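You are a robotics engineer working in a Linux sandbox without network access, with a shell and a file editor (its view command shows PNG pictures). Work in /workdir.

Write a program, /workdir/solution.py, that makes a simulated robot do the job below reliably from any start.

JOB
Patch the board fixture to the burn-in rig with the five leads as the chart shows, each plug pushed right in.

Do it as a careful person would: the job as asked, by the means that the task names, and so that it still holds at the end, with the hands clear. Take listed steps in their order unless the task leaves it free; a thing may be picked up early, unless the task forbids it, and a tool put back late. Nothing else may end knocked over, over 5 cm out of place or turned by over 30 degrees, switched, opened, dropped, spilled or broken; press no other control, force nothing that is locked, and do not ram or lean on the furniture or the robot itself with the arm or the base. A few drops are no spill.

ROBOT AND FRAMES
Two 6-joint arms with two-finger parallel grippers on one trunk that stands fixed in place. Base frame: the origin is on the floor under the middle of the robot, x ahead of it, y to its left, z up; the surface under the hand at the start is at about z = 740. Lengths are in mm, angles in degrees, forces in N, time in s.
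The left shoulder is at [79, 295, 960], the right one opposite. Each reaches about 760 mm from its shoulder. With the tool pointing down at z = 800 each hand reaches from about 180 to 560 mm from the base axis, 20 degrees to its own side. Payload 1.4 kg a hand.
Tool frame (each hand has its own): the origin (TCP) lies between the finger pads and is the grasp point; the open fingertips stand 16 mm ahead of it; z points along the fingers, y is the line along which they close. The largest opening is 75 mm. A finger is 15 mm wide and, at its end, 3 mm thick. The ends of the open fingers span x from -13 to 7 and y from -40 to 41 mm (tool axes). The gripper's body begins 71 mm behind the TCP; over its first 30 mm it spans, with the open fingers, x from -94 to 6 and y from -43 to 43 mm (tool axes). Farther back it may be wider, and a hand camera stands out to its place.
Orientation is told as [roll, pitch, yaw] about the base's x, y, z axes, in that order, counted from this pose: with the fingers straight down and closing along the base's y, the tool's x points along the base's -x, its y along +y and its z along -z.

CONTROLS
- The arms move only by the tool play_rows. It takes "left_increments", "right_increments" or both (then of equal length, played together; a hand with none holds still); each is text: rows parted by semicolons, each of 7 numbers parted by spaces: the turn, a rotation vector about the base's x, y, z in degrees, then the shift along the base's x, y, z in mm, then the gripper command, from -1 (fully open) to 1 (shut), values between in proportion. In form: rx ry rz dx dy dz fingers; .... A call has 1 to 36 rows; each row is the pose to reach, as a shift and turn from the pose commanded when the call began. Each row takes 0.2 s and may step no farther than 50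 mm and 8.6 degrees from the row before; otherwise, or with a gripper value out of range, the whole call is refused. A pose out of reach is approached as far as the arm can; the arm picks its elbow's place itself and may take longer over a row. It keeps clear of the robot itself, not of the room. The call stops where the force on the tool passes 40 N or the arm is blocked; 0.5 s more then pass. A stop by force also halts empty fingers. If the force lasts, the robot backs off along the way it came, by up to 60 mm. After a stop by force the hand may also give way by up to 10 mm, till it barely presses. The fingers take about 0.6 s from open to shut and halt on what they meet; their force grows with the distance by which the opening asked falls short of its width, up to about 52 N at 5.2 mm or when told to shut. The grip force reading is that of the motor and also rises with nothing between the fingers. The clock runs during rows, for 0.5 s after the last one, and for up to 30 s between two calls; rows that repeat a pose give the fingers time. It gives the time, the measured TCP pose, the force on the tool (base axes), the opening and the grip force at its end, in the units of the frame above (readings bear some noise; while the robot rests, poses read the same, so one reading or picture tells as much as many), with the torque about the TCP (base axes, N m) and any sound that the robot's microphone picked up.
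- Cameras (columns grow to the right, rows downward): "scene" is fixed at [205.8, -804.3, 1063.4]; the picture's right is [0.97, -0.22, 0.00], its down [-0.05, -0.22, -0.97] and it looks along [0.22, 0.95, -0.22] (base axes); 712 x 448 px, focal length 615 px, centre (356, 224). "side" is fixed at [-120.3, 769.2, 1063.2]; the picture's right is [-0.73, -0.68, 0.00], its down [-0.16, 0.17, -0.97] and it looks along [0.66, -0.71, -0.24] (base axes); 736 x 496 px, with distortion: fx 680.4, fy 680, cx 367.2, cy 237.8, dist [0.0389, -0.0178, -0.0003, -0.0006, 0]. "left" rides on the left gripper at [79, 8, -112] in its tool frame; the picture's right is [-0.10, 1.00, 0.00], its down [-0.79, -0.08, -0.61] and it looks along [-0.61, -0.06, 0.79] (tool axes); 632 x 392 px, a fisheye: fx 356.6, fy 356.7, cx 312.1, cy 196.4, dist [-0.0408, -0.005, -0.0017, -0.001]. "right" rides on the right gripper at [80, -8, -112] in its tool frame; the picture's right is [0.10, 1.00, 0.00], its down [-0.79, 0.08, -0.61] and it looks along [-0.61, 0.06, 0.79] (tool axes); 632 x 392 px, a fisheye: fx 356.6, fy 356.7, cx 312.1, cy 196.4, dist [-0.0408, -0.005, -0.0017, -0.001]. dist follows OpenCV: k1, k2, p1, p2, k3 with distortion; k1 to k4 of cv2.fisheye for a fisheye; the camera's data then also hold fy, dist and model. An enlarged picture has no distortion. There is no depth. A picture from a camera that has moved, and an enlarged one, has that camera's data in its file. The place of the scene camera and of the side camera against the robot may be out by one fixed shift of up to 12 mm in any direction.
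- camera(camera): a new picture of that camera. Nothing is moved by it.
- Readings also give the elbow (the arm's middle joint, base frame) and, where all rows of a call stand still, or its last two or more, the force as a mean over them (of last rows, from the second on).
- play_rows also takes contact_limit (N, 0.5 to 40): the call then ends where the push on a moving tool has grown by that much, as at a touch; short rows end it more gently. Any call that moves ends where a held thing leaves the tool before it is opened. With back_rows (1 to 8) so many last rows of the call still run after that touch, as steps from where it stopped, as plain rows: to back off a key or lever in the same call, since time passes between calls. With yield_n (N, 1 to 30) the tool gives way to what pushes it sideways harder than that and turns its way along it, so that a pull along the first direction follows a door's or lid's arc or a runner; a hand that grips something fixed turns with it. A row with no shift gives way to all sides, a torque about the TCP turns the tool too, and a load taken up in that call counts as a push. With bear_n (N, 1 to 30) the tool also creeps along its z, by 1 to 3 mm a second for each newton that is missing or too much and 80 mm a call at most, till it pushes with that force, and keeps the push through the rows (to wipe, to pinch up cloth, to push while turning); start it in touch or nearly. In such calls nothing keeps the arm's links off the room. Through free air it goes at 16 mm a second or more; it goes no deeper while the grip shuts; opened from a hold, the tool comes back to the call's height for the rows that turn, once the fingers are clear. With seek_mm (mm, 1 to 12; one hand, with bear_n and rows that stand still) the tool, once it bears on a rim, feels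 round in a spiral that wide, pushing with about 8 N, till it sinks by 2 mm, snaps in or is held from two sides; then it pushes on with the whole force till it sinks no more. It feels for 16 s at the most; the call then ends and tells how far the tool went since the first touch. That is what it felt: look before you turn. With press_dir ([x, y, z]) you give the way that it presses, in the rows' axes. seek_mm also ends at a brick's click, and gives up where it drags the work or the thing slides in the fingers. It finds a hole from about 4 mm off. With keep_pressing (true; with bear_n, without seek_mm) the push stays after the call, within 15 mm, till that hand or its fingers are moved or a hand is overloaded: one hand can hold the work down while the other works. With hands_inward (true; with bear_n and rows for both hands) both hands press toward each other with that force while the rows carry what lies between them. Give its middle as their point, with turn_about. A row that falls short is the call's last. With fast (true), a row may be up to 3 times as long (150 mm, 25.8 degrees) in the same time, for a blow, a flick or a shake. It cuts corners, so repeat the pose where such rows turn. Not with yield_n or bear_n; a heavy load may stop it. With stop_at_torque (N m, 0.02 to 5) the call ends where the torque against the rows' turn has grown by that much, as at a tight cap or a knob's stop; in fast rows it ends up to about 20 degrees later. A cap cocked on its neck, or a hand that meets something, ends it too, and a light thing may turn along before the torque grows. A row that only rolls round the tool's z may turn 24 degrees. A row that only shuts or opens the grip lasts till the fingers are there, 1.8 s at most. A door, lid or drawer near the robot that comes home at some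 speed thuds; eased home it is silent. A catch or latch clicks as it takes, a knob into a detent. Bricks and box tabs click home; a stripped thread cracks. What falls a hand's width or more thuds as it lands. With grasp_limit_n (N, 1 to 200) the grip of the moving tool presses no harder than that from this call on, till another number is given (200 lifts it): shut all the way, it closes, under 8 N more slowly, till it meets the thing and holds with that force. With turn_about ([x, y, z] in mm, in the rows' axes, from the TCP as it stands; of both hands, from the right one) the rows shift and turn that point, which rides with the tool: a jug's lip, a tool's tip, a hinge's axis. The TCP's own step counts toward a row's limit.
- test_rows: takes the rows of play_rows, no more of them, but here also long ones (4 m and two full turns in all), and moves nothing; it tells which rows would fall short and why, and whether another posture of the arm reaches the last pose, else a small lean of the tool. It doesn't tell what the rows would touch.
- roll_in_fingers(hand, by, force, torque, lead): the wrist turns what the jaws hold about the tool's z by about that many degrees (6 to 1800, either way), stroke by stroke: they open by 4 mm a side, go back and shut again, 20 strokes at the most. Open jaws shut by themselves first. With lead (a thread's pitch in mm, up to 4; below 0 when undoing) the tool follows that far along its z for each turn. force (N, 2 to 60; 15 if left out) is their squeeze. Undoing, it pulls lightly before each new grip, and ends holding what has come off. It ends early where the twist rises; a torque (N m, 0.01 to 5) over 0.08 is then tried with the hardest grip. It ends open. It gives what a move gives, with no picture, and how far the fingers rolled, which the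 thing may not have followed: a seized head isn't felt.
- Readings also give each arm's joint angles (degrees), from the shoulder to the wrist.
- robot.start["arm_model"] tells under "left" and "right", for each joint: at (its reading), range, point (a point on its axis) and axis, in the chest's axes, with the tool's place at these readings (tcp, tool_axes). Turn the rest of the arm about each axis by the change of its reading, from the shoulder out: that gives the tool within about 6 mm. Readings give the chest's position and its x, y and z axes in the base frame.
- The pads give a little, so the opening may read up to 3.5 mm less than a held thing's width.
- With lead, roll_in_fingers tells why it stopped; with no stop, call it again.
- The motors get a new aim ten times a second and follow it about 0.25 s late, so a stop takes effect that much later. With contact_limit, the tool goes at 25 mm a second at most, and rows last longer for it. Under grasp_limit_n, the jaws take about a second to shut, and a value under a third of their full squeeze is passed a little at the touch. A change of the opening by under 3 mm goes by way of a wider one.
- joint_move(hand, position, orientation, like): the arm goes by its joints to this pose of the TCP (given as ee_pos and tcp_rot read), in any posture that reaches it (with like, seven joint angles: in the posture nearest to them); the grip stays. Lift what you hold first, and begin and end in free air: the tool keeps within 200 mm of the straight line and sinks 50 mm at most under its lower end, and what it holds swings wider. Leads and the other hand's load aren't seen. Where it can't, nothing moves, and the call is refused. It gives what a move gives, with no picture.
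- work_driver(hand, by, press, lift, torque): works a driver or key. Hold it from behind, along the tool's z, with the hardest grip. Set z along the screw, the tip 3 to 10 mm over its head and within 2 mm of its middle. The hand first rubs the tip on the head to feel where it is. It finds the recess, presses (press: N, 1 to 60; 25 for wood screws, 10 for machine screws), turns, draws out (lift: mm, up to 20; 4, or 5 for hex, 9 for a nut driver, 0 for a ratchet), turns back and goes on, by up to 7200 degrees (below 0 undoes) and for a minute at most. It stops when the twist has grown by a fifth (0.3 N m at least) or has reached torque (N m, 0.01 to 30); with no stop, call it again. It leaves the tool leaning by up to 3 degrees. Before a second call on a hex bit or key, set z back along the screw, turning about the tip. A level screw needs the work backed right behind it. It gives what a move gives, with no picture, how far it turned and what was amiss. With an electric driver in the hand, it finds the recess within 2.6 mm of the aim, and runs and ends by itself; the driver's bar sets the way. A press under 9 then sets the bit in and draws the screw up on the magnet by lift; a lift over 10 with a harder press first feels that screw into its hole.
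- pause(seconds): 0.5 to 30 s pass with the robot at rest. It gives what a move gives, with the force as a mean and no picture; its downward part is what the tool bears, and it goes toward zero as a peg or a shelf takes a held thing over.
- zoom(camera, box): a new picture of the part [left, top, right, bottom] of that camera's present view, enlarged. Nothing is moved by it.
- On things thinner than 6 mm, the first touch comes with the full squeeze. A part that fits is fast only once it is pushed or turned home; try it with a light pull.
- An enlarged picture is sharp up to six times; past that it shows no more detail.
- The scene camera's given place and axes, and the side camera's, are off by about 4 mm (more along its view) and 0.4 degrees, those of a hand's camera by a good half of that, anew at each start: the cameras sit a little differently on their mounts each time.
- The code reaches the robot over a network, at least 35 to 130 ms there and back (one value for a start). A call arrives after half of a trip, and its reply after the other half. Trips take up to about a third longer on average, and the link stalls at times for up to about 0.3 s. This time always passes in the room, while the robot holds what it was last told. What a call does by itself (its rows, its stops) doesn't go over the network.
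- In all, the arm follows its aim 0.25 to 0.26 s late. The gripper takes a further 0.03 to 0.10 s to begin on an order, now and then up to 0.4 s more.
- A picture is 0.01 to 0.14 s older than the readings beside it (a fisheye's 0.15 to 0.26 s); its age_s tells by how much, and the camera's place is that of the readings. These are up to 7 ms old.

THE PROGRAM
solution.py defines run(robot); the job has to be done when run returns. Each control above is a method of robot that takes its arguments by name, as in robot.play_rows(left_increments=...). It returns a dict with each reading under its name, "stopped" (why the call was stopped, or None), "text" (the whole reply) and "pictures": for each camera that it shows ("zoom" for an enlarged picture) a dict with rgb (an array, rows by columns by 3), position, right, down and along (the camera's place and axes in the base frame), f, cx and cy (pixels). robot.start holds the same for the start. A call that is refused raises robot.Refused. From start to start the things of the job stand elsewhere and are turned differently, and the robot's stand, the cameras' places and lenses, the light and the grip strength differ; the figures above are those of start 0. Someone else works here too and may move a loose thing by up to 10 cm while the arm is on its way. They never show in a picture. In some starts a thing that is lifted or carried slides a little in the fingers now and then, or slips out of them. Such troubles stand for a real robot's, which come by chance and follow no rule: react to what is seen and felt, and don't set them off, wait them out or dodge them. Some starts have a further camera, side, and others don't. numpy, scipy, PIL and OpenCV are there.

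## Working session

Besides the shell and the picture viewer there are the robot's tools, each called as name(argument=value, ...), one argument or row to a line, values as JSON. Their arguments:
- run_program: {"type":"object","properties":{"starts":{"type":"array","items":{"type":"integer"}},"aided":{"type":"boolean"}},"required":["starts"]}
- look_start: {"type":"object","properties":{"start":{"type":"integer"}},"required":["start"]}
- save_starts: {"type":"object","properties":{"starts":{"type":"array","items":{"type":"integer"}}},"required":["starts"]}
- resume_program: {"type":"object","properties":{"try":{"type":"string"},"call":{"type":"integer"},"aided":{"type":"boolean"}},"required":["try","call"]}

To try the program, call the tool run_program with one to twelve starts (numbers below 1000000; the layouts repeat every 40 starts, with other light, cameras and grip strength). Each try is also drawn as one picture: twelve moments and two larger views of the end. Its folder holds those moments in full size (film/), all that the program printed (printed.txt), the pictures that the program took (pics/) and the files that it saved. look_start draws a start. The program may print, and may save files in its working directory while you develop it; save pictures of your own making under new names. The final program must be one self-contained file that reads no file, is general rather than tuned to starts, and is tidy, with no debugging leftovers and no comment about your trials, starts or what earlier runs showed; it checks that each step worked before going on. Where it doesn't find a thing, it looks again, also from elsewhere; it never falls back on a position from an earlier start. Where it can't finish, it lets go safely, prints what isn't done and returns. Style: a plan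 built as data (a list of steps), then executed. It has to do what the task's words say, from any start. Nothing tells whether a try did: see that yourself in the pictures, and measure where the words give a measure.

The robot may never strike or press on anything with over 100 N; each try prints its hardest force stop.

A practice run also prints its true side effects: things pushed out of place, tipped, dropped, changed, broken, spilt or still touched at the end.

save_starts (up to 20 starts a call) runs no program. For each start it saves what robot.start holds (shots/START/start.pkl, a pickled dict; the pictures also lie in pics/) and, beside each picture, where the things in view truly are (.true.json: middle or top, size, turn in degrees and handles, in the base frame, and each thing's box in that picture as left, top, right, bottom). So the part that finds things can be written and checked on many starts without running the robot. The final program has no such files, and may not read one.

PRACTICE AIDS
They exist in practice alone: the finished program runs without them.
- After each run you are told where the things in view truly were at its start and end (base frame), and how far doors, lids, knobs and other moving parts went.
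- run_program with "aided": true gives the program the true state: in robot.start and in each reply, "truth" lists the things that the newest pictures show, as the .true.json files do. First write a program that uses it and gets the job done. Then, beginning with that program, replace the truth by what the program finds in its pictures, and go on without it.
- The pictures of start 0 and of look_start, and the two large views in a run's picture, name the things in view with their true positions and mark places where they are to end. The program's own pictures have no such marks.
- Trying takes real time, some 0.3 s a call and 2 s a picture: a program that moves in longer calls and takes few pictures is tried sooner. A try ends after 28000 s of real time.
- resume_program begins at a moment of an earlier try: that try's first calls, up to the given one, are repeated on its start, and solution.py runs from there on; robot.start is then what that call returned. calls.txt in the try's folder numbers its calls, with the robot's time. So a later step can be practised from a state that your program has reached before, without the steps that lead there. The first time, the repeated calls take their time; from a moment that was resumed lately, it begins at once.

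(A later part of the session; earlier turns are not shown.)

run_program(
  starts=[3,14,1,26,10,6],
  aided=true,
)

```text
start 3: the program ran to its end; ended at 1335 s after 510 calls; force stops 0; side effects: none; picture: runs/030_start3/film.png
truly, at the start (base frame, mm): red lead middle [370.0, -271.0, 743.0]; red plug middle [424.0, -182.0, 746.0], turned -58.0 degrees; red plug middle [382.0, -168.0, 746.0], turned -51.0 degrees; black lead middle [664.0, 386.0, 743.0]; black plug middle [715.0, 296.0, 746.0], turned -76.0 degrees; black plug middle [673.0, 282.0, 746.0], turned -67.0 degrees; yellow lead middle [429.0, 406.0, 745.0]; yellow plug middle [408.0, 304.0, 746.0], turned -115.0 degrees; yellow plug middle [368.0, 323.0, 746.0], turned -115.0 degrees; blue lead middle [432.0, 387.0, 744.0]; blue plug middle [498.0, 308.0, 746.0], turned -175.0 degrees; blue plug middle [459.0, 288.0, 746.0], turned 165.0 degrees; white lead middle [585.0, -255.0, 743.0]; white plug middle [556.0, -155.0, 746.0], turned -30.0 degrees; white plug middle [517.0, -176.0, 746.0], turned -26.0 degrees
truly, at the end (base frame, mm): red lead middle [498.0, 207.0, 822.0]; red plug middle [453.0, 150.0, 784.0], turned 22.0 degrees; red plug middle [555.0, 178.0, 808.0], turned -72.0 degrees; black lead middle [536.0, 40.0, 841.0]; black plug middle [453.0, 70.0, 784.0], turned -159.0 degrees; black plug middle [555.0, 106.0, 808.0], turned 135.0 degrees; yellow lead middle [505.0, 25.0, 820.0]; yellow plug middle [453.0, 110.0, 784.0], turned -159.0 degrees; yellow plug middle [555.0, 34.0, 808.0], turned 134.0 degrees; blue lead middle [358.0, 181.0, 763.0]; blue plug middle [415.0, 238.0, 746.0], turned 93.0 degrees; blue plug middle [440.0, 256.0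, 751.0], turned 93.0 degrees; white lead middle [504.0, -52.0, 819.0]; white plug middle [555.0, -38.0, 808.0], turned -35.0 degrees; white plug middle [453.0, 30.0, 784.0], turned -11.0 degrees
[73] Take the plugs of the white lead in both hands: the right hand lost its plug
[81] Take the plugs of the white lead in both hands: the plug is not where it should be
[242] Pick up the blue lead: the blue plug is no longer there
[267] Pick up the blue lead: the blue plug is no longer there
[291] Pick up the blue lead: the blue plug is no longer there
[307] Pick up the blue lead: the blue plug is no longer there
[323] Pick up the blue lead: the blue plug is no longer there
[338] Pick up the blue lead: the blue plug is no longer there
[367] Pick up the blue lead: the blue plug is no longer there
[507] Not done: the blue lead's plug at the rig, the blue lead's plug at the fixture
[507] VERDICT 10 seen; ['blu f4 [415. 238. 746.] t90', 'blu f4 [440. 256. 751.] t73']

start 14: the program ran to its end; ended at 1194 s after 445 calls; force stops 0; side effects: none; picture: runs/030_start14/film.png
truly, at the start (base frame, mm): red lead middle [434.0, -338.0, 743.0]; red plug middle [461.0, -238.0, 746.0], turned -42.0 degrees; red plug middle [417.0, -236.0, 746.0], turned -35.0 degrees; black lead middle [596.0, 359.0, 743.0]; black plug middle [586.0, 256.0, 746.0], turned -111.0 degrees; black plug middle [544.0, 269.0, 746.0], turned -102.0 degrees; yellow lead middle [374.0, 285.0, 743.0]; yellow plug middle [357.0, 183.0, 746.0], turned -87.0 degrees; yellow plug middle [316.0, 199.0, 746.0], turned -115.0 degrees; blue lead middle [463.0, 304.0, 743.0]; blue plug middle [494.0, 205.0, 746.0], turned -78.0 degrees; blue plug middle [450.0, 201.0, 746.0], turned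 -112.0 degrees; white lead middle [594.0, -305.0, 743.0]; white plug middle [667.0, -231.0, 746.0], turned -91.0 degrees; white plug middle [630.0, -207.0, 746.0], turned -87.0 degrees; patch chart middle [733.0, 84.0, 873.0], turned -90.0 degrees
truly, at the end (base frame, mm): red lead middle [469.0, 120.0, 805.0]; red plug middle [407.0, 32.0, 785.0], turned 36.0 degrees; red plug middle [555.0, 128.0, 808.0], turned -46.0 degrees; black lead middle [526.0, 13.0, 880.0]; black plug middle [453.0, 20.0, 784.0], turned -159.0 degrees; black plug middle [555.0, 56.0, 808.0], turned 172.0 degrees; yellow lead middle [504.0, -25.0, 827.0]; yellow plug middle [453.0, 60.0, 784.0], turned -159.0 degrees; yellow plug middle [555.0, -16.0, 808.0], turned 133.0 degrees; blue lead middle [507.0, -38.0, 885.0]; blue plug middle [555.0, 20.0, 808.0], turned 134.0 degrees; blue plug middle [453.0, -60.0, 784.0], turned -159.0 degrees; white lead middle [399.0, 54.0, 784.0]; white plug middle [394.0, 84.0, 784.0], turned 178.0 degrees; white plug middle [335.0, 10.0, 782.0], turned -23.0 degrees
[77] Take the plugs of the white lead in both hands: the plug is not where it should be
[81] Take the plugs of the white lead in both hands: the plug is not where it should be
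[85] Take the plugs of the white lead in both hands: the plug is not where it should be
[89] Take the plugs of the white lead in both hands: the plug is not where it should be
[93] Take the plugs of the white lead in both hands: the plug is not where it should be
[97] Take the plugs of the white lead in both hands: the plug is not where it should be
[104] Take the plugs of the white lead in both hands: the plug is not where it should be
[109] Put down what is still held of the white lead: the left hand cannot reach [315. 298. 812.]
[145] Plug the yellow lead into the rig: the plug has slid in the fingers
[403] Plug the red lead into the fixture: the socket is not in sight
[408] Plug the red lead into the fixture: the socket is not in sight
[413] Plug the red lead into the fixture: the socket is not in sight
[418] Plug the red lead into the fixture: the socket is not in sight
[423] Plug the red lead into the fixture: the socket is not in sight
[428] Plug the red lead into the fixture: the socket is not in sight
[433] Plug the red lead into the fixture: the socket is not in sight
[442] Not done: the white lead's plug at the rig, the white lead's plug at the fixture, the red lead's plug at the fixture
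[442] VERDICT 10 seen; ['red f2 [407.  32. 785.] t76', 'whi f2 [335.  10. 782.] t105', 'whi f4 [394.  84. 784.] t96']

start 1: the program ran to its end; ended at 1048 s after 381 calls; force stops 0; side effects: none; picture: runs/030_start1/film.png
truly, at the start (base frame, mm): red lead middle [396.0, -381.0, 743.0]; red plug middle [439.0, -287.0, 746.0], turned -52.0 degrees; red plug middle [396.0, -278.0, 746.0], turned -44.0 degrees; black lead middle [600.0, 230.0, 743.0]; black plug middle [612.0, 127.0, 746.0], turned -99.0 degrees; black plug middle [568.0, 132.0, 746.0], turned -90.0 degrees; yellow lead middle [305.0, 237.0, 743.0]; yellow plug middle [351.0, 144.0, 746.0], turned -51.0 degrees; yellow plug middle [308.0, 134.0, 746.0], turned -80.0 degrees; blue lead middle [468.0, 248.0, 743.0]; blue plug middle [514.0, 155.0, 746.0], turned -69.0 degrees; blue plug middle [471.0, 144.0, 746.0], turned -103.0 degrees; white lead middle [496.0, -428.0, 743.0]; white plug middle [540.0, -334.0, 746.0], turned -72.0 degrees; white plug middle [497.0, -325.0, 746.0], turned -68.0 degrees
truly, at the end (base frame, mm): red lead middle [496.0, 46.0, 877.0]; red plug middle [555.0, 28.0, 808.0], turned 46.0 degrees; red plug middle [453.0, 0.0, 784.0], turned -20.0 degrees; black lead middle [505.0, -22.0, 860.0]; black plug middle [555.0, -44.0, 808.0], turned -135.0 degrees; black plug middle [453.0, -80.0, 784.0], turned 160.0 degrees; yellow lead middle [482.0, -117.0, 826.0]; yellow plug middle [453.0, -41.0, 784.0], turned 159.0 degrees; yellow plug middle [555.0, -116.0, 808.0], turned -102.0 degrees; blue lead middle [520.0, -135.0, 846.0]; blue plug middle [555.0, -80.0, 808.0], turned -134.0 degrees; blue plug middle [453.0, -160.0,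 784.0], turned 160.0 degrees; white lead middle [508.0, -131.0, 884.0]; white plug middle [555.0, -188.0, 808.0], turned 46.0 degrees; white plug middle [453.0, -120.0, 784.0], turned -20.0 degrees
[378] All leads are patched as the chart shows.
[378] VERDICT 10 seen; OK

start 26: the program ran to its end; ended at 1186 s after 432 calls; force stops 0; side effects: none; picture: runs/030_start26/film.png
truly, at the start (base frame, mm): red lead middle [292.0, -139.0, 743.0]; red plug middle [345.0, -50.0, 746.0], turned -58.0 degrees; red plug middle [303.0, -36.0, 746.0], turned -50.0 degrees; black lead middle [576.0, 422.0, 743.0]; black plug middle [615.0, 326.0, 746.0], turned -84.0 degrees; black plug middle [572.0, 318.0, 746.0], turned -74.0 degrees; yellow lead middle [410.0, 396.0, 743.0]; yellow plug middle [379.0, 298.0, 746.0], turned -68.0 degrees; yellow plug middle [340.0, 318.0, 746.0], turned 79.0 degrees; blue lead middle [486.0, 443.0, 744.0]; blue plug middle [470.0, 340.0, 746.0], turned -41.0 degrees; blue plug middle [428.0, 358.0, 746.0], turned -110.0 degrees; white lead middle [397.0, -161.0, 743.0]; white plug middle [456.0, -75.0, 746.0], turned -81.0 degrees; white plug middle [415.0, -59.0, 746.0], turned -77.0 degrees
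truly, at the end (base frame, mm): red lead middle [497.0, 246.0, 838.0]; red plug middle [453.0, 200.0, 784.0], turned 21.0 degrees; red plug middle [555.0, 228.0, 808.0], turned -14.0 degrees; black lead middle [533.0, 90.0, 849.0]; black plug middle [453.0, 120.0, 784.0], turned -159.0 degrees; black plug middle [555.0, 156.0, 808.0], turned 134.0 degrees; yellow lead middle [501.0, 74.0, 838.0]; yellow plug middle [453.0, 160.0, 784.0], turned -159.0 degrees; yellow plug middle [556.0, 84.0, 810.0], turned 135.0 degrees; blue lead middle [541.0, 39.0, 844.0]; blue plug middle [453.0, 40.0, 784.0], turned -159.0 degrees; blue plug middle [555.0, 120.0, 808.0], turned 136.0 degrees; white lead middle [519.0, 68.0, 827.0]; white plug middle [453.0, 80.0, 784.0], turned 21.0 degrees; white plug middle [555.0, 12.0, 808.0], turned -15.0 degrees
[429] All leads are patched as the chart shows.
[429] VERDICT 10 seen; ['yel r2 [556.  84. 810.] t2']

start 10: the program ran to its end; ended at 1333 s after 487 calls; force stops 2, the hardest at 49 N; side effects: none; picture: runs/030_start10/film.png
truly, at the start (base frame, mm): red lead middle [353.0, -245.0, 743.0]; red plug middle [426.0, -171.0, 746.0], turned -72.0 degrees; red plug middle [389.0, -148.0, 746.0], turned -64.0 degrees; black lead middle [559.0, 352.0, 743.0]; black plug middle [560.0, 249.0, 746.0], turned -105.0 degrees; black plug middle [517.0, 258.0, 746.0], turned -96.0 degrees; yellow lead middle [373.0, 353.0, 744.0]; yellow plug middle [327.0, 259.0, 746.0], turned -43.0 degrees; yellow plug middle [294.0, 290.0, 746.0], turned -82.0 degrees; blue lead middle [406.0, 376.0, 743.0]; blue plug middle [473.0, 297.0, 746.0], turned -18.0 degrees; blue plug middle [434.0, 276.0, 746.0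], turned -61.0 degrees; white lead middle [526.0, -325.0, 743.0]; white plug middle [527.0, -221.0, 746.0], turned -47.0 degrees; white plug middle [484.0, -230.0, 746.0], turned -43.0 degrees; patch chart middle [721.0, -30.0, 873.0], turned -76.0 degrees
truly, at the end (base frame, mm): red lead middle [379.0, 296.0, 762.0]; red plug middle [367.0, 232.0, 751.0], turned 36.0 degrees; red plug middle [325.0, 313.0, 747.0], turned -173.0 degrees; black lead middle [463.0, 283.0, 759.0]; black plug middle [385.0, 220.0, 746.0], turned -55.0 degrees; black plug middle [398.0, 266.0, 748.0], turned -133.0 degrees; yellow lead middle [464.0, -26.0, 833.0]; yellow plug middle [403.0, 60.0, 784.0], turned -161.0 degrees; yellow plug middle [505.0, -16.0, 808.0], turned 134.0 degrees; blue lead middle [402.0, -292.0, 751.0]; blue plug middle [324.0, -249.0, 747.0], turned 161.0 degrees; blue plug middle [387.0, -328.0, 746.0], turned 30.0 degrees; white lead middle [348.0, -107.0, 785.0]; white plug middle [231.0, -185.0, 746.0], turned 24.0 degrees; white plug middle [403.0, -20.0, 784.0], turned 51.0 degrees
[216] Take the plugs of the blue lead in both hands: the plug is not where it should be
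[223] Take the plugs of the blue lead in both hands: the plug is not where it should be
[230] Take the plugs of the blue lead in both hands: the plug is not where it should be
[237] Take the plugs of the blue lead in both hands: the plug is not where it should be
[244] Take the plugs of the blue lead in both hands: the plug is not where it should be
[251] Take the plugs of the blue lead in both hands: the plug is not where it should be
[258] Take the plugs of the blue lead in both hands: the plug is not where it should be
[279] Pick up the black lead: the black plug is no longer there
[311] Take the plugs of the black lead in both hands: the plug is not where it should be
[320] Take the plugs of the black lead in both hands: the plug is not where it should be
[329] Take the plugs of the black lead in both hands: the plug is not where it should be
[338] Take the plugs of the black lead in both hands: the plug is not where it should be
[347] Take the plugs of the black lead in both hands: the plug is not where it should be
[356] Take the plugs of the black lead in both hands: the plug is not where it should be
[363] Put down what is still held of the black lead: the left hand cannot reach [320. 295. 804.]
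[380] Pick up the red lead: the fingers missed the plug
[400] Pick up the red lead: stopped in row 1 (right hand): the force on the tool passed its limit at 40 N (the readings are from after t
[450] Take the plugs of the red lead in both hands: the plug is not where it should be
[457] Take the plugs of the red lead in both hands: the plug is not where it should be
[464] Take the plugs of the red lead in both hands: the plug is not where it should be
[475] Take the plugs of the red lead in both hands: the plug is not where it should be
[479] Take the plugs of the red lead in both hands: the plug is not where it should be
[484] Put down what is still held of the red lead: the left hand cannot reach [323. 294. 805.]
[484] Not done: the blue lead's plug at the rig, the blue lead's plug at the fixture, the black lead's plug at the rig, the black lead's
[484] VERDICT 10 seen; ['bla f4 [385. 220. 746.] t90', 'bla r6 [398. 266. 748.] t90', 'blu f0 [ 324. -249.  747.] t90', 'blu r0 [ 387. -

start 6: the program ran to its end; ended at 1351 s after 568 calls; force stops 0; side effects: none; picture: runs/030_start6/film.png
truly, at the start (base frame, mm): red lead middle [397.0, -377.0, 743.0]; red plug middle [419.0, -275.0, 746.0], turned -39.0 degrees; red plug middle [375.0, -275.0, 746.0], turned -32.0 degrees; black lead middle [515.0, 218.0, 743.0]; black plug middle [590.0, 146.0, 746.0], turned -53.0 degrees; black plug middle [553.0, 121.0, 746.0], turned -58.0 degrees; yellow lead middle [384.0, 330.0, 744.0]; yellow plug middle [361.0, 221.0, 746.0], turned 5.0 degrees; yellow plug middle [321.0, 258.0, 746.0], turned -28.0 degrees; blue lead middle [416.0, 329.0, 744.0]; blue plug middle [462.0, 238.0, 746.0], turned -151.0 degrees; blue plug middle [424.0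, 226.0, 746.0], turned -78.0 degrees; white lead middle [507.0, -332.0, 743.0]; white plug middle [534.0, -231.0, 746.0], turned -62.0 degrees; white plug middle [490.0, -229.0, 746.0], turned -58.0 degrees; patch chart middle [690.0, -135.0, 873.0], turned -93.0 degrees
truly, at the end (base frame, mm): red lead middle [466.0, 116.0, 828.0]; red plug middle [403.0, 50.0, 784.0], turned -22.0 degrees; red plug middle [505.0, 78.0, 808.0], turned 47.0 degrees; black lead middle [415.0, -294.0, 758.0]; black plug middle [389.0, -238.0, 746.0], turned 138.0 degrees; black plug middle [362.0, -314.0, 748.0], turned -3.0 degrees; yellow lead middle [473.0, 217.0, 764.0]; yellow plug middle [401.0, 283.0, 749.0], turned -146.0 degrees; yellow plug middle [410.0, 257.0, 755.0], turned -120.0 degrees; blue lead middle [483.0, 233.0, 759.0]; blue plug middle [410.0, 236.0, 746.0], turned 146.0 degrees; blue plug middle [431.0, 311.0, 746.0], turned 37.0 degrees; white lead middle [507.0, -332.0, 743.0]; white plug middle [534.0, -231.0, 746.0], turned -62.0 degrees; white plug middle [490.0, -229.0, 746.0], turned -58.0 degrees; patch chart middle [706.0, -123.0, 873.0], turned -89.0 degrees
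g is not where it should be
[161] Take the plugs of the black lead in both hands: the plug is not where it should be
[168] Take the plugs of the black lead in both hands: the plug is not where it should be
[175] Take the plugs of the black lead in both hands: the plug is not where it should be
[182] Take the plugs of the black lead in both hands: the plug is not where it should be
[189] Take the plugs of the black lead in both hands: the plug is not where it should be
[196] Take the plugs of the black lead in both hands: the plug is not where it should be
[229] Take the plugs of the blue lead in both hands: the plug is not where it should be
[238] Take the plugs of the blue lead in both hands: the plug is not where it should be
[247] Take the plugs of the blue lead in both hands: the plug is not where it should be
[256] Take the plugs of the blue lead in both hands: the plug is not where it should be
[265] Take the plugs of the blue lead in both hands: the plug is not where it should be
[274] Take the plugs of the blue lead in both hands: the plug is not where it should be
[283] Take the plugs of the blue lead in both hands: the plug is not where it should be
[318] Take the plugs of the yellow lead in both hands: the plug is not where it should be
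[327] Take the plugs of the yellow lead in both hands: the plug is not where it should be
[336] Take the plugs of the yellow lead in both hands: the plug is not where it should be
[345] Take the plugs of the yellow lead in both hands: the plug is not where it should be
[354] Take the plugs of the yellow lead in both hands: the plug is not where it should be
[363] Take the plugs of the yellow lead in both hands: the plug is not where it should be
[372] Take the plugs of the yellow lead in both hands: the plug is not where it should be
[405] Pick up the white lead: the fingers missed the plug
[442] Pick up the white lead: the fingers missed the plug
[463] Pick up the white lead: the white plug is no longer there
[484] Pick up the white lead: the white plug is no longer there
[511] Pick up the white lead: the fingers missed the plug
[535] Pick up the white lead: the fingers missed the plug
[561] Pick up the white lead: the fingers missed the plug
[565] Not done: the black lead's plug at the rig, the black lead's plug at the fixture, the blue lead's plug at the rig, the blue lead's
[565] VERDICT 10 seen; ['bla f0 [ 362. -314.  748.] t90', 'bla f0 [ 389. -238.  746.] t90', 'blu r6 [410. 236. 746.] t90', 'blu r6 [431.
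```

```bash
cd /workdir/runs; stat -c '%n %y' 030_*/notes.txt | cut -c1-50; sed -n '19,24p;61,66p' /tmp/top.log; awk '$1>=118 && $1<=162' 030_start6/notes.txt | grep -v 'RECOVER\|FETCH\|None None' | cut -c1-140; awk '$1>=205 && $1<=224' 030_start10/notes.txt | grep -v 'RECOVER\|FETCH\|None None' | cut -c1-140; awk '$1>=48 && $1<=82' 030_start14/notes.txt | grep -v 'RECOVER\|FETCH\|None None' | cut -c1-140;  awk '$1>=48 && $1<=100' 030_start3/notes.txt | grep -v 'RECOVER\|FETCH\|None None' | cut -c1-140
```

```text
030_start1/notes.txt 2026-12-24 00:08:30.231199101
030_start10/notes.txt 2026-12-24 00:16:53.59133102
030_start14/notes.txt 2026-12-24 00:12:50.68373747
030_start26/notes.txt 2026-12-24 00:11:57.16684195
030_start3/notes.txt 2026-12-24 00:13:29.418514151
030_start6/notes.txt 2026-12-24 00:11:42.007743915
23:44:22
 6332 agent     20   0  598244 206700  58128 R  63.1   5.1   0:02.85 python3.13
 6289 agent     20   0  608148 218868  60492 R  43.7   5.4   0:14.44 python3.13
 6297 agent     20   0  595760 206296  60348 R  43.7   5.1   0:13.88 python3.13
 6342 agent     20   0  466200 145716  55916 R  38.8   3.6   0:00.81 python3.13
 6339 agent     20   0   19720  16036   8792 S   4.9   0.4   0:00.08 python3.13
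23:51:24
    1 root      10 -10   74664  20600   9968 S   0.0   0.5   1:27.08 process_a+
    2 root      20   0       0      0      0 S   0.0   0.0   0:00.01 kthreadd
    3 root      20   0       0      0      0 S   0.0   0.0   0:00.00 pool_work+
    4 root       0 -20       0      0      0 I   0.0   0.0   0:00.00 kworker/R+
    5 root       0 -20       0      0      0 I   0.0   0.0   0:00.00 kworker/R+
 120  lying 14 [583.7 138.8 739.9] -57 sh0.70 sc0.59 T:bla [6.3 7.2 6.1] t90
 120  grasp left [583.7 138.8 739.9] (-70, 0)
 123  lying 16 [582.2 141.1 741. ] -57 sh0.70 sc0.58 T:bla [7.8 4.9 5. ] t90
 125  lying 7 [581.3 141.6 741.8] -56 sh0.63 sc0.55 T:bla [8.7 4.4 4.2] t90
 128  held left 10.6 [ 1.7 -0.4 16.7] a-70 s0 r-0 from [ 1.7 -0.4 16.7] a-70 s0 r-0 sh0.25 sc0.42
 130 SHARE black
 134  standing 55 [345.5 166.1 877.6] [-10.6   0.6  -1.4] tilt [2.6 0.4] sh0.94 sc0.66 T:bla [6.5 0.9 0.4] t3
 137  standing 28 [346.8 163.9 885.3] [ 1.3 -2.2  7.7] tilt [2.8 0.2] sh0.94 sc0.75 T:bla [ 5.2  4.1 -7.3] t3
 139  standing 16 [346.1 162.9 884.6] [-0.7 -1.1 -0.7] tilt [ 2.6 -0. ] sh0.89 sc0.77 T:bla [ 5.9  5.1 -6.6] t3
 141  standing 6 [344.3 163.3 884.3] [-1.8  0.4 -0.3] tilt [ 2.7 -0.1] sh0.80 sc0.79 T:bla [ 7.7  4.7 -6.3] t3
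 143  standing 4 [345.2 162.4 884. ] [ 0.9 -0.9 -0.3] tilt [ 2.7 -0.1] sh0.86 sc0.84 T:bla [ 6.8  5.6 -6. ] t3
 145  held right 11.2 [ 1.8  0.1 13.8] a56 s0 r-1 from [ 1.4 -1.2 14.5] a55 s-0 r-11 sh0.84 sc0.76
 151  standing 55 [332.7 -84.2 882. ] [-19.6 -23.8  -1. ] tilt [-11.5   1.3] sh0.68 sc0.67 T:bla [13.3 35.2 10. ] t46
 154 ## Take the plugs of the black lead in both hands: the plug is not where it should be
 155 SHARE black
 158  standing 55 [331.5 -82.5 883. ] [-20.1 -23.1  -1.3] tilt [-11.    1.4] sh0.67 sc0.69 T:bla [14.5 33.5  9. ] t46
 161 ## Take the plugs of the black lead in both hands: the plug is not where it should be
 162 SHARE black
 205  standing 4 [342.8 177.7 878.4] [-0.2  0.  -0.7] tilt [-0.5  0.4] sh0.85 sc0.76 T:blu [-8.8  5.3 -0.4] t1
 207  held right 11.1 [ 1.1  0.2 15.7] a55 s0 r1 from [ 1.   0.9 15.9] a55 s0 r-15 sh0.87 sc0.72
 213  standing 55 [346.9 -86.  890.8] [ -7.2 -26.    9.7] tilt [-24.    0.8] sh0.70 sc0.58 T:blu [-1.9 31.   7.2] t52
 216 ## Take the plugs of the blue lead in both hands: the plug is not where it should be
 217 SHARE blue
 220  standing 55 [344.  -94.8 891. ] [ -9.8 -35.7   8.1] tilt [-22.2   0.7] sh0.58 sc0.57 T:blu [ 1.  40.8  7. ] t50
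 223 ## Take the plugs of the blue lead in both hands: the plug is not where it should be
 224 SHARE blue
  49  lying 16 [ 633.  -219.1  742.3] 57 sh0.80 sc0.61 T:whi [-3.  12.1  3.7] t90
  51  lying 7 [ 632.9 -217.1  741.2] 56 sh0.67 sc0.58 T:whi [-2.9 10.1  4.8] t90
  54  held right 11.0 [ 1.6  1.9 16. ] a-70 s0 r8 from [ 1.6  1.9 16. ] a-70 s0 r8 sh0.22 sc0.34
  56 SHARE white
  60  standing 55 [ 351.8 -185.5  876.2] [ -3.7 -20.   -0.6] tilt [ 2.8 -0.3] sh0.97 sc0.68 T:whi [-3.8 12.5  0.8] t2
  63  standing 28 [ 354.  -180.4  879.7] [2.2 5.1 3.6] tilt [ 2.6 -0.4] sh0.77 sc0.72 T:whi [-6.   9.4 -2.7] t2
  65  standing 16 [ 353.9 -178.3  879.2] [-0.   2.1 -0.5] tilt [ 2.5 -0.7] sh0.86 sc0.51 T:whi [-5.9  7.3 -2.2] t2
  67  standing 6 [ 353.4 -177.3  879. ] [-0.5  1.  -0.2] tilt [ 2.5 -0.7] sh0.80 sc0.72 T:whi [-5.4  6.3 -2. ] t2
  69  standing 4 [ 354.1 -177.8  881.2] [ 0.7 -0.5  2.2] tilt [ 2.6 -0.6] sh0.90 sc0.78 T:whi [-4.1  6.8 -2.2] t2
  71  held left 10.9 [-2.4  0.2 15.8] a55 s1 r-0 from [-2.2  0.1 15.4] a55 s0 r-8 sh0.89 sc0.72
  77 ## Take the plugs of the white lead in both hands: the plug is not where it should be
  78 SHARE white
  81 ## Take the plugs of the white lead in both hands: the plug is not where it should be
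  82 SHARE white
  50  lying 16 [ 524.9 -171.7  738.8] 120 sh0.68 sc0.73 T:whi [-7.9 -4.3  7.2] t90
  52  lying 7 [ 524.1 -171.   741.3] 120 sh0.72 sc0.66 T:whi [-7.1 -5.   4.7] t90
  55  held right 10.9 [-0.5  0.6 15.9] a91 s1 r-1 from [ 0.6 -1.  13.1] a90 s0 r0 sh0.53 sc0.56
  57 SHARE white
  61  standing 55 [361.2 -51.8 873.2] [-10.3  -2.5  -0.5] tilt [ 0.7 -0.1] sh0.95 sc0.75 T:whi [-8.2  0.8  3.8] t1
  64  standing 28 [363.5 -48.3 878.5] [2.4 3.5 5.3] tilt [-0.1 -0.7] sh0.91 sc0.63 T:whi [-10.5  -3.7  -1.5] t1
  66  standing 16 [364.3 -49.7 878.6] [ 0.8 -1.4  0.1] tilt [ 0.5 -1.5] sh0.71 sc0.66 T:whi [-11.3  -2.3  -1.6] t1
  68  standing 6 [362.5 -49.2 878.9] [-1.8  0.5  0.3] tilt [ 0.4 -1.5] sh0.85 sc0.78 T:whi [-9.5 -2.8 -1.9] t1
  70  standing 4 [362.8 -48.5 879.2] [0.3 0.7 0.3] tilt [ 0.4 -1.5] sh0.91 sc0.82 T:whi [-9.8 -3.5 -2.2] t1
  72  held left 10.9 [ 0.3  0.1 14. ] a55 s-0 r-0 from [ 0.1  2.4 14.5] a55 s0 r0 sh0.89 sc0.80
  73   STOP stopped in row 19 (right hand): the held thing left the tool; the commanded pose is now the measured one []
  73 ## Take the plugs of the white lead in both hands: the right hand lost its plug
  74 SHARE white
  78  standing 55 [346.3  70.  886.1] [-5.6 17.2 -9.9] tilt [16.8  3.2] sh0.87 sc0.60 T:whi [ -6.3 -11.    4.9] t19
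  81 ## Take the plugs of the white lead in both hands: the plug is not where it should be
  82 SHARE white
  85  standing 55 [345.1  83.8 882.5] [ -6.5  31.3 -15. ] tilt [16.4  2.8] sh0.75 sc0.67 T:whi [ -5.1 -24.8   8.5] t19
  88  standing 28 [353.3  68.7 890. ] [  8.2 -15.1   7.4] tilt [11.8  6.8] sh0.58 sc0.52 T:whi [-13.3  -9.7   1. ] t19
  90  standing 16 [348.9  65.5 895.1] [-4.5 -3.1  5.1] tilt [14.9 10.8] sh0.90 sc0.72 T:whi [-9.9 -7.5 -2.1] t19
  92  standing 6 [348.1  64.9 895.3] [-0.8 -0.7  0.3] tilt [14.9 10.8] sh0.94 sc0.83 T:whi [-9.1 -6.9 -2.3] t19
  94  standing 4 [346.7  63.9 895. ] [-1.3 -1.  -0.3] tilt [14.9 10.8] sh0.94 sc0.82 T:whi [-7.7 -5.9 -2. ] t19
  96  held right 15.4 [ 4.5  0.1 17.9] a56 s-0 r31 from [ 4.6  2.6 17.8] a56 s-0 r25 sh0.96 sc0.80
  96 CONNECT_RIG white
  99   tip [ 5.8 -3.9 19. ] tr0.76 ps0.96 [-0.1  0.1 14.5] a55 s0 r-0 F [-1.5  1.4 -0.4] T:whi [ -8.6 -13.7  32.5] t3
```

```bash
cd /workdir; wc src/*.py dev/dbg.py; cat dev/mk.sh; cat src/a_geom.py src/b_arm.py
```

```text
  153   596  5518 src/a_geom.py
  264  1514 13108 src/b_arm.py
  200  1231 10041 src/c_board.py
  147   992  8113 src/d_site.py
  103   727  5765 src/e_plug.py
   67   453  3847 src/f_chart.py
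   57   393  3024 src/g_search.py
  134   838  6394 src/h_insert.py
  381  2286 19416 src/i_job.py
   27   130  1197 src/j_run.py
   83   343  5256 dev/dbg.py
 1616  9503 81679 total
#!/bin/bash
cd /workdir; cat src/[a-y]_*.py dev/dbg.py "$@" > solution.py; python -c "import solution"
import contextlib
import itertools

import cv2
import numpy as np
from scipy import ndimage
from scipy.optimize import least_squares
from scipy.spatial.transform import Rotation

HANDS = ("left", "right")
UP = np.array([0.0, 0.0, 1.0])
TOOL_DOWN = np.diag([-1.0, 1.0, -1.0])


class Trouble(Exception):
    """A step did not work out."""


# ---------------------------------------------------------------- geometry

def rot(vector):
    """Matrix of a rotation vector in degrees."""
    return cv2.Rodrigues(np.radians(np.asarray(vector, float)))[0]


def unrot(matrix):
    return Rotation.from_matrix(matrix).as_rotvec(degrees=True)


def unit(vector):
    vector = np.asarray(vector, float)
    return vector / np.maximum(np.linalg.norm(vector, axis=-1, keepdims=True), 1e-9)


def norm(vector):
    return float(np.linalg.norm(vector))


def wrap(angle):
    return (angle + 180.0) % 360.0 - 180.0


def heading(vector):
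    return float(np.degrees(np.arctan2(vector[1], vector[0])))


def level(yaw):
    return rot([0, 0, yaw])[:, 0]


def slanted(yaw, slant):
    """Tool axes with the fingers raised by slant from straight down toward yaw."""
    return rot([0, 0, yaw]) @ rot([0, -slant, 0]) @ TOOL_DOWN


class Pose:
    """A frame: its origin p and its axes R (as columns) in the parent frame."""

    def __init__(self, p=(0, 0, 0), R=np.eye(3)):
        self.p, self.R = np.array(p, float), np.array(R, float)

    def __matmul__(self, other):
        return Pose(self.p + self.R @ other.p, self.R @ other.R)

    def inverse(self):
        return Pose(-self.R.T @ self.p, self.R.T)

    def out(self, points):
        return np.asarray(points, float) @ self.R.T + self.p

    def into(self, points):
        return (np.asarray(points, float) - self.p) @ self.R

    def moved(self, shift, turn=(0, 0, 0)):
        return Pose(self.p + shift, rot(turn) @ self.R)

    def toward(self, other, share):
        return self.moved(share * (other.p - self.p), share * unrot(other.R @ self.R.T))

    def distance(self, other):
        """The length of the way to another pose, a degree of turn counting as 4.5 mm."""
        return max(norm(other.p - self.p), 4.5 * norm(unrot(other.R @ self.R.T)))


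class View:
    """A picture with its lens and the camera's pose."""

    def __init__(self, picture):
        axes = np.array([picture["right"], picture["down"], picture["along"]], float).T
        self.told = self.pose = Pose(picture["position"], Rotation.from_matrix(axes).as_matrix())
        self.focal = np.array([picture["f"], picture.get("fy", picture["f"])], float)
        self.centre = np.array([picture["cx"], picture["cy"]], float)
        self.dist = np.array(picture["dist"], float) if picture.get("model") == "fisheye" else None
        self.rgb = np.ascontiguousarray(picture["rgb"])
        self.size = np.array(self.rgb.shape[1::-1])
        self.clear = np.ones(self.rgb.shape[:2], np.uint8)      # 0 where the gripper is in the way

    def _bend(self, angle):
        return 1 + sum(k * angle ** (2 * i + 2) for i, k in enumerate(self.dist))

    def pixels(self, local):
        """Pixels of points given in the camera's frame."""
        flat, depth = local[..., :2], local[..., 2:]
        if self.dist is None:
            return flat / np.maximum(depth, 1e-3) * self.focal + self.centre
        radius = np.maximum(np.linalg.norm(flat, axis=-1, keepdims=True), 1e-9)
        angle = np.minimum(np.arctan2(radius, depth), 1.5)
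        return flat / radius * angle * self._bend(angle) * self.focal + self.centre

    def project(self, points):
        return self.pixels(self.pose.into(points))

    def rays(self, pixels):
        """Unit directions of pixels in the camera's frame."""
        flat = (np.asarray(pixels, float) - self.centre) / self.focal
        if self.dist is None:
            return unit(np.concatenate([flat, np.ones_like(flat[..., :1])], -1))
        angle = radius = np.linalg.norm(flat, axis=-1, keepdims=True)
        for _ in range(6):
            angle = radius / self._bend(angle)
        return np.concatenate([unit(flat) * np.sin(angle), np.cos(angle)], -1)

    def on_height(self, pixels, z):
        ray = self.rays(pixels) @ self.pose.R.T
        return self.pose.p + ray * (z - self.pose.p[2]) / np.minimum(ray[..., 2:], -1e-3)

    def inside(self, pixels, margin=2):
        return ((pixels > margin) & (pixels < self.size - margin)).all(-1)

    def shows(self, pixels, margin=2):
        columns, rows = np.moveaxis(np.clip(pixels, 0, self.size - 1).astype(int), -1, 0)
        return self.inside(pixels, margin) & (self.clear[rows, columns] > 0)

    def smooth(self, sigma):
        return cv2.GaussianBlur(self.rgb.astype(np.float32), (0, 0), sigma)

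    def flattened(self, plane, rows, columns):
        """The picture as a map of a frame's x-y plane, where it shows that, and the map's points."""
        grid = np.meshgrid(rows, columns, [0.0], indexing="ij")
        points = plane.out(np.stack(grid, -1)[:, :, 0])
        pixels = self.project(points)
        visible = self.shows(pixels) & (self.pose.into(points)[..., 2] > 20)
        return sample(self.smooth(0.5), pixels), visible, points


def sample(image, pixels):
    """Values of an image at fractional pixels."""
    pixels = np.asarray(pixels, np.float32) - 0.5
    grid = pixels.reshape(-1, pixels.shape[-2], 2)
    values = cv2.remap(image, grid, None, cv2.INTER_LINEAR, borderMode=cv2.BORDER_REPLICATE)
    return values.reshape(pixels.shape[:-1] + image.shape[2:])


# ---------------------------------------------------------------- arms

JOINT_STIFFNESS = np.array([80.0, 80.0, 80.0, 10.0, 10.0, 10.0])   # N m per radian
SHAKE = np.array([0.45, 0.75, -0.95, 1.1, -0.85, 0.7])             # degrees lost to friction
WIDE_OPEN, NARROWEST_HOLD = 75.0, 9.3


class Arm:
    """Kinematics of one arm, its last readings and the pose it was last told."""

    REAL_JOINTS = [0, 1, 3, 4, 5, 6]
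    # Errors in degrees: six joint offsets, and sag per N m of the large and the wrist joints.
    ERROR_PRIOR = np.r_[np.zeros(6), 0.1, 0.3]
    ERROR_SPREAD = np.r_[[2.5] * 6, 0.04, 0.15]

    def __init__(self, start, name):
        model = start["arm_model"][name]
        chest = Pose(start["chest position"], np.array(start["chest axes"]).T)
        self.name, self.side = name, 1 if name == "left" else -1
        self.zero = np.array(model["at"])[self.REAL_JOINTS]
        self.limits = np.array(model["range"])[self.REAL_JOINTS]
        self.points = chest.out(model["point"])[self.REAL_JOINTS]
        self.axes = unit(np.array(model["axis"])[self.REAL_JOINTS] @ chest.R.T)
        tool_axes = Rotation.from_matrix(np.array(model["tool_axes"]).T).as_matrix()
        self.home = chest @ Pose(model["tcp"], tool_axes)
        self.wrist = self.home.into(self.points[5]) * [1, 1, 0] + self.home.into(self.points[4]) * UP
        self.limits[2, 0] += 18     # keeps the elbow from stretching out
        self.read(start)
        self.aim, self.opening = self.joints, WIDE_OPEN
        self.fisheye = View(start["pictures"][name])
        self.mount = self.told_mount = self.told.inverse() @ self.fisheye.told
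        self.errors, self.droop = self.ERROR_PRIOR.copy(), np.zeros(6)
        self.plug = None    # the pose in the tool of the plug that the hand holds
        self.misses = 0     # how often it has failed to go in with this grip

    def read(self, reply):
        turn = Rotation.from_euler("xyz", reply[self.name + "_tcp_rot"], degrees=True)
        self.told = Pose(reply[self.name + "_ee_pos"], turn.as_matrix() @ TOOL_DOWN)
        self.joints = self.solve(self.told, np.array(reply[self.name + "_joint angles"])[self.REAL_JOINTS])[0]
        self.width = reply[self.name + "_width"]
        self.force = np.array(reply.get(self.name + "_mean force", reply[self.name + "_ft_force"]))

    def chain(self, joints):
        """The tool's pose, and a point and the axis of each joint."""
        R, t, points, axes = np.eye(3), np.zeros(3), [], []
        for point, axis, angle in zip(self.points, self.axes, joints - self.zero):
            points.append(R @ point + t)
            axes.append(R @ axis)
            R = R @ rot(axis * angle)
            t = points[-1] - R @ point
        return Pose(t, R) @ self.home, np.array(points), np.array(axes)

    def tool(self, joints):
        return self.chain(joints)[0]

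    def solve(self, pose, joints=None):
        """Joint angles for a pose and the room left to the nearest limit (below 0: no reach)."""
        if joints is None:
            yaw = heading(pose.out(self.wrist) - self.points[0])
            pitch, swing, roll = Rotation.from_matrix(rot([0, 0, -yaw]) @ pose.R @ TOOL_DOWN).as_euler("YXZ", True)
            joints = [-self.side * yaw, 20, 100, wrap(pitch + 60), 90 + self.side * swing, self.side * roll]
        joints = np.array(joints, float)
        for _ in range(40):
            tool, points, axes = self.chain(joints)
            miss = np.r_[pose.p - tool.p, 200 * np.radians(unrot(pose.R @ tool.R.T))]
            if norm(miss) < 0.03:
                return joints, min((joints - self.limits[:, 0]).min(),
                                   (self.limits[:, 1] - joints).min())
            jac = np.c_[np.cross(axes, tool.p - points), 200 * axes].T
            step = np.degrees(np.linalg.solve(jac.T @ jac + 30 * np.eye(6), jac.T @ miss))
            joints += step * min(1, 25 / max(np.abs(step).max(), 1e-9))
        return joints, -norm(miss)

    def weight_torques(self, joints):
        """Rough torques of the links' weight, in two columns: large joints and wrist joints."""
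        tool, points, axes = self.chain(joints)
        loads = ((1, 14, points[1:3].mean(0)), (2, 10, points[2:4].mean(0)), (4, 7, points[4]),
                 (5, 9, tool.out([-44, 0, -110])))
        torques = np.zeros(6)
        for last, weight, centre in loads:
            torques[:last + 1] -= weight * np.cross(axes, centre - points)[:last + 1, 2] / 1000
        return torques[:, None] * np.repeat(np.eye(2), 3, 0)

    def bend(self, joints):
        """How far the joints truly stand from their readings."""
        return self.errors[:6] + self.weight_torques(joints) @ self.errors[6:]

    def true_tool(self, joints):
        return self.tool(joints + self.bend(joints))

    def room(self, pose):
        return self.solve(pose)[1]

    def reach(self, pose, near):
        """The aim at which the tool truly rests at this pose."""
        joints, room = self.solve(pose, near)
        aim = joints - self.bend(joints) - self.droop
        if room < -5 or (aim < self.limits[:, 0]).any() or (aim > self.limits[:, 1]).any():
            raise Trouble(f"the {self.name} hand cannot reach {pose.p.round()}")
        return aim

    def roughly(self, pose):
        """An aim for a pose in free air, drawn in and turned as far as the joints need to be at ease."""
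        inward = unit((self.points[0] - pose.p) * [1, 1, 0])
        for distance in range(0, 240, 12):
            joints = self.solve(pose.moved(distance * inward))[0]
            aim = joints - self.bend(joints) - self.droop
            if aim[2] > self.limits[2, 0] + 12:
                return np.clip(aim, self.limits[:, 0] + 6, self.limits[:, 1] - 6)
        raise Trouble(f"the {self.name} hand cannot reach {pose.p.round()}")

    @property
    def pose(self):
        return self.true_tool(self.joints)

    @property
    def aimed(self):
        return self.true_tool(self.aim + self.droop)

    def gripper(self):
        """Corners, in the tool, of convex pieces that cover the fingers and the gripper's body."""
        tip = np.array([[6, 0, 17], [6, 4, 17], [-13, 0, 17], [6, 10, -14], [-30, 0, -14]])
        root = np.array([[6, 0, -14], [6, 10, -14], [-30, 0, -14], [6, 32, -71], [-94, 0, -71]])
        body = np.array([[x, y, z] for x in (8, -94) for y in (-46, 46) for z in (-66, -80)])
        return [(part + [0, self.width / 2, 0]) * [1, s, 1] for part in (tip, root) for s in (1, -1)] + [body]

    def pushing(self, joints, point, force):
        """The aim at which the soft joints make a point of the tool exert a force."""
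        tool, points, axes = self.chain(joints)
        torques = np.cross(axes, tool.out(point) - points) @ force / 1000
        return joints + np.degrees(torques / JOINT_STIFFNESS)


class Body:
    """Moves the arms along joint paths and takes pictures."""

    def __init__(self, robot):
        self.robot, self.heard = robot, ""
        self.arms = [Arm(robot.start, name) for name in HANDS]

    def other(self, arm):
        return self.arms[arm is self.arms[0]]

    def _rows(self, before, after):
        """Splits a step of both arms' joints till it fits into rows."""
        for arm, a, b in zip(self.arms, before, after):
            start, end = arm.tool(a), arm.tool(b)
            if norm(end.p - start.p) > 47 or norm(unrot(end.R @ start.R.T)) > 8 or norm(b - a) > 12:
                middle = (before + after) / 2
                return self._rows(before, middle) + self._rows(middle, after)
        return [after]

    def play(self, paths, pressing=False):
        """Plays joint paths {arm: [joints, ...]} together; an arm that is pressing may end up blocked."""
        count = max(len(path) for path in paths.values())
        full = [[arm.aim] + list(paths.get(arm, [])) for arm in self.arms]
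        steps = np.array([path + path[-1:] * (count + 1 - len(path)) for path in full]).swapaxes(0, 1)
        rows = [row for a, b in zip(steps, steps[1:]) for row in self._rows(a, b)]
        for first in range(0, len(rows), 36):
            texts = {}
            for i, arm in enumerate(self.arms):
                if arm in paths:
                    base, lines = arm.tool(arm.aim), []
                    for row in rows[first:first + 36]:
                        arm.aim, tool = row[i], arm.tool(row[i])
                        numbers = (*unrot(tool.R @ base.R.T), *(tool.p - base.p), 1 - 2 * arm.opening / WIDE_OPEN)
                        lines.append(" ".join(f"{n:.3f}" for n in numbers))
                    texts[arm.name + "_increments"] = ";".join(lines)
            stopped = self.call("play_rows", **texts)["stopped"]
            for arm in self.arms:
                if stopped:
                    arm.aim = arm.joints
                if arm.plug and arm.width < NARROWEST_HOLD:
                    arm.plug, stopped = None, f"the {arm.name} hand lost its plug"
            if stopped and pressing and "blocked" in stopped:
                return
            if stopped:
                raise Trouble(stopped)

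    def call(self, control, **arguments):
        reply = getattr(self.robot, control)(**arguments)
        for arm in self.arms:
            arm.read(reply)
        self.heard += str(reply.get("heard", ""))
        return reply

    @staticmethod
    def settling(joints, size=1.0):
        """A dying shake that works the joints' friction off."""
        return Body.shaken([joints] * 10, size * np.linspace(1.3, 0.7, 10)) + [joints, joints]

    @staticmethod
    def shaken(path, sizes):
        swings = np.array(path) + np.outer(sizes * (-1) ** np.arange(len(path)), SHAKE)
        return list(np.repeat(swings, 2, 0))

    @staticmethod
    def line(arm, *poses, step=30.0):
        """The joint path along straight lines from the present aim through the poses."""
        start, joints, path = arm.aimed, arm.aim, []
        for pose in poses:
            count = int(start.distance(pose) / step) + 1
            for k in range(count):
                joints = arm.reach(start.toward(pose, (k + 1) / count), joints)
                path.append(joints)
            start = pose
        return path

    def move(self, arm, *poses, step=30.0, settle=False):
        path = self.line(arm, *poses, step=step)
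        self.play({arm: path + (self.settling(path[-1]) if settle else path[-1:])})
        if settle:
            arm.droop += 0.45 * (np.clip(arm.joints - arm.aim, -0.8, 0.8) - arm.droop)

    def creep(self, arm, pose):
        """Goes a short way slowly, shaking the friction off all along."""
        path = self.line(arm, pose, step=3)
        self.play({arm: self.shaken(path, 0.9) + self.settling(path[-1], 0.85)[8:]})

    def travel(self, *stations):
        """Takes the hands through free air by their joints, to each station {arm: pose} in turn."""
        paths = {arm: [arm.aim] for station in stations for arm in station}
        for station in stations + ({}, {}):
            for arm, path in paths.items():
                path.append(arm.roughly(station[arm]) if arm in station else path[-1])
        self.play({arm: path[1:] for arm, path in paths.items()})

    def together(self, *stations, step=30.0):
        """Takes both hands along straight lines to each station {arm: pose} in turn."""
        paths, starts = {arm: [arm.aim] for arm in self.arms}, {arm: arm.aimed for arm in self.arms}
        for goals in stations:
            count = int(max(starts[arm].distance(goals[arm]) for arm in goals) / step) + 1
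            for k, arm in itertools.product(range(count), self.arms):
                paths[arm].append(arm.reach(starts[arm].toward(goals[arm], (k + 1) / count), paths[arm][-1]))
            starts = goals
        self.play({arm: path[1:] + path[-1:] for arm, path in paths.items()})

    def fingers(self, arm, opening):
        arm.opening, arm.plug, arm.misses = opening, None, 0
        self.play({arm: [arm.aim] * 5})

    def picture(self, name, box=None):
        if box is None:
            return self.robot.camera(camera=name)["pictures"][name]
        return self.robot.zoom(camera=name, box=box)["pictures"]["zoom"]

    def look(self, arm, points=None):
        """A picture of the hand's camera, enlarged round these points if there are any."""
        box, frame = None, arm.fisheye.size
        if points is not None:
            pixels = np.clip(arm.fisheye.pixels((arm.pose @ arm.mount).into(points)), 0, frame)
            half = max(np.ptp(pixels, axis=0).max() / 2, 40)
            if half < 165:
                middle = np.clip((pixels.max(0) + pixels.min(0)) / 2, half, frame - half)
                box = [int(edge) for edge in (*(middle - half), *(middle + half))]
        view = View(self.picture(arm.name, box))
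        arm.joints = arm.solve(view.told @ arm.told_mount.inverse(), arm.joints)[0]
        view.pose = arm.pose @ arm.mount
        for part in arm.gripper():
            corners = view.pixels(arm.mount.into(part)).astype(np.int32)
            cv2.fillConvexPoly(view.clear, cv2.convexHull(corners), 0)
        return view
```

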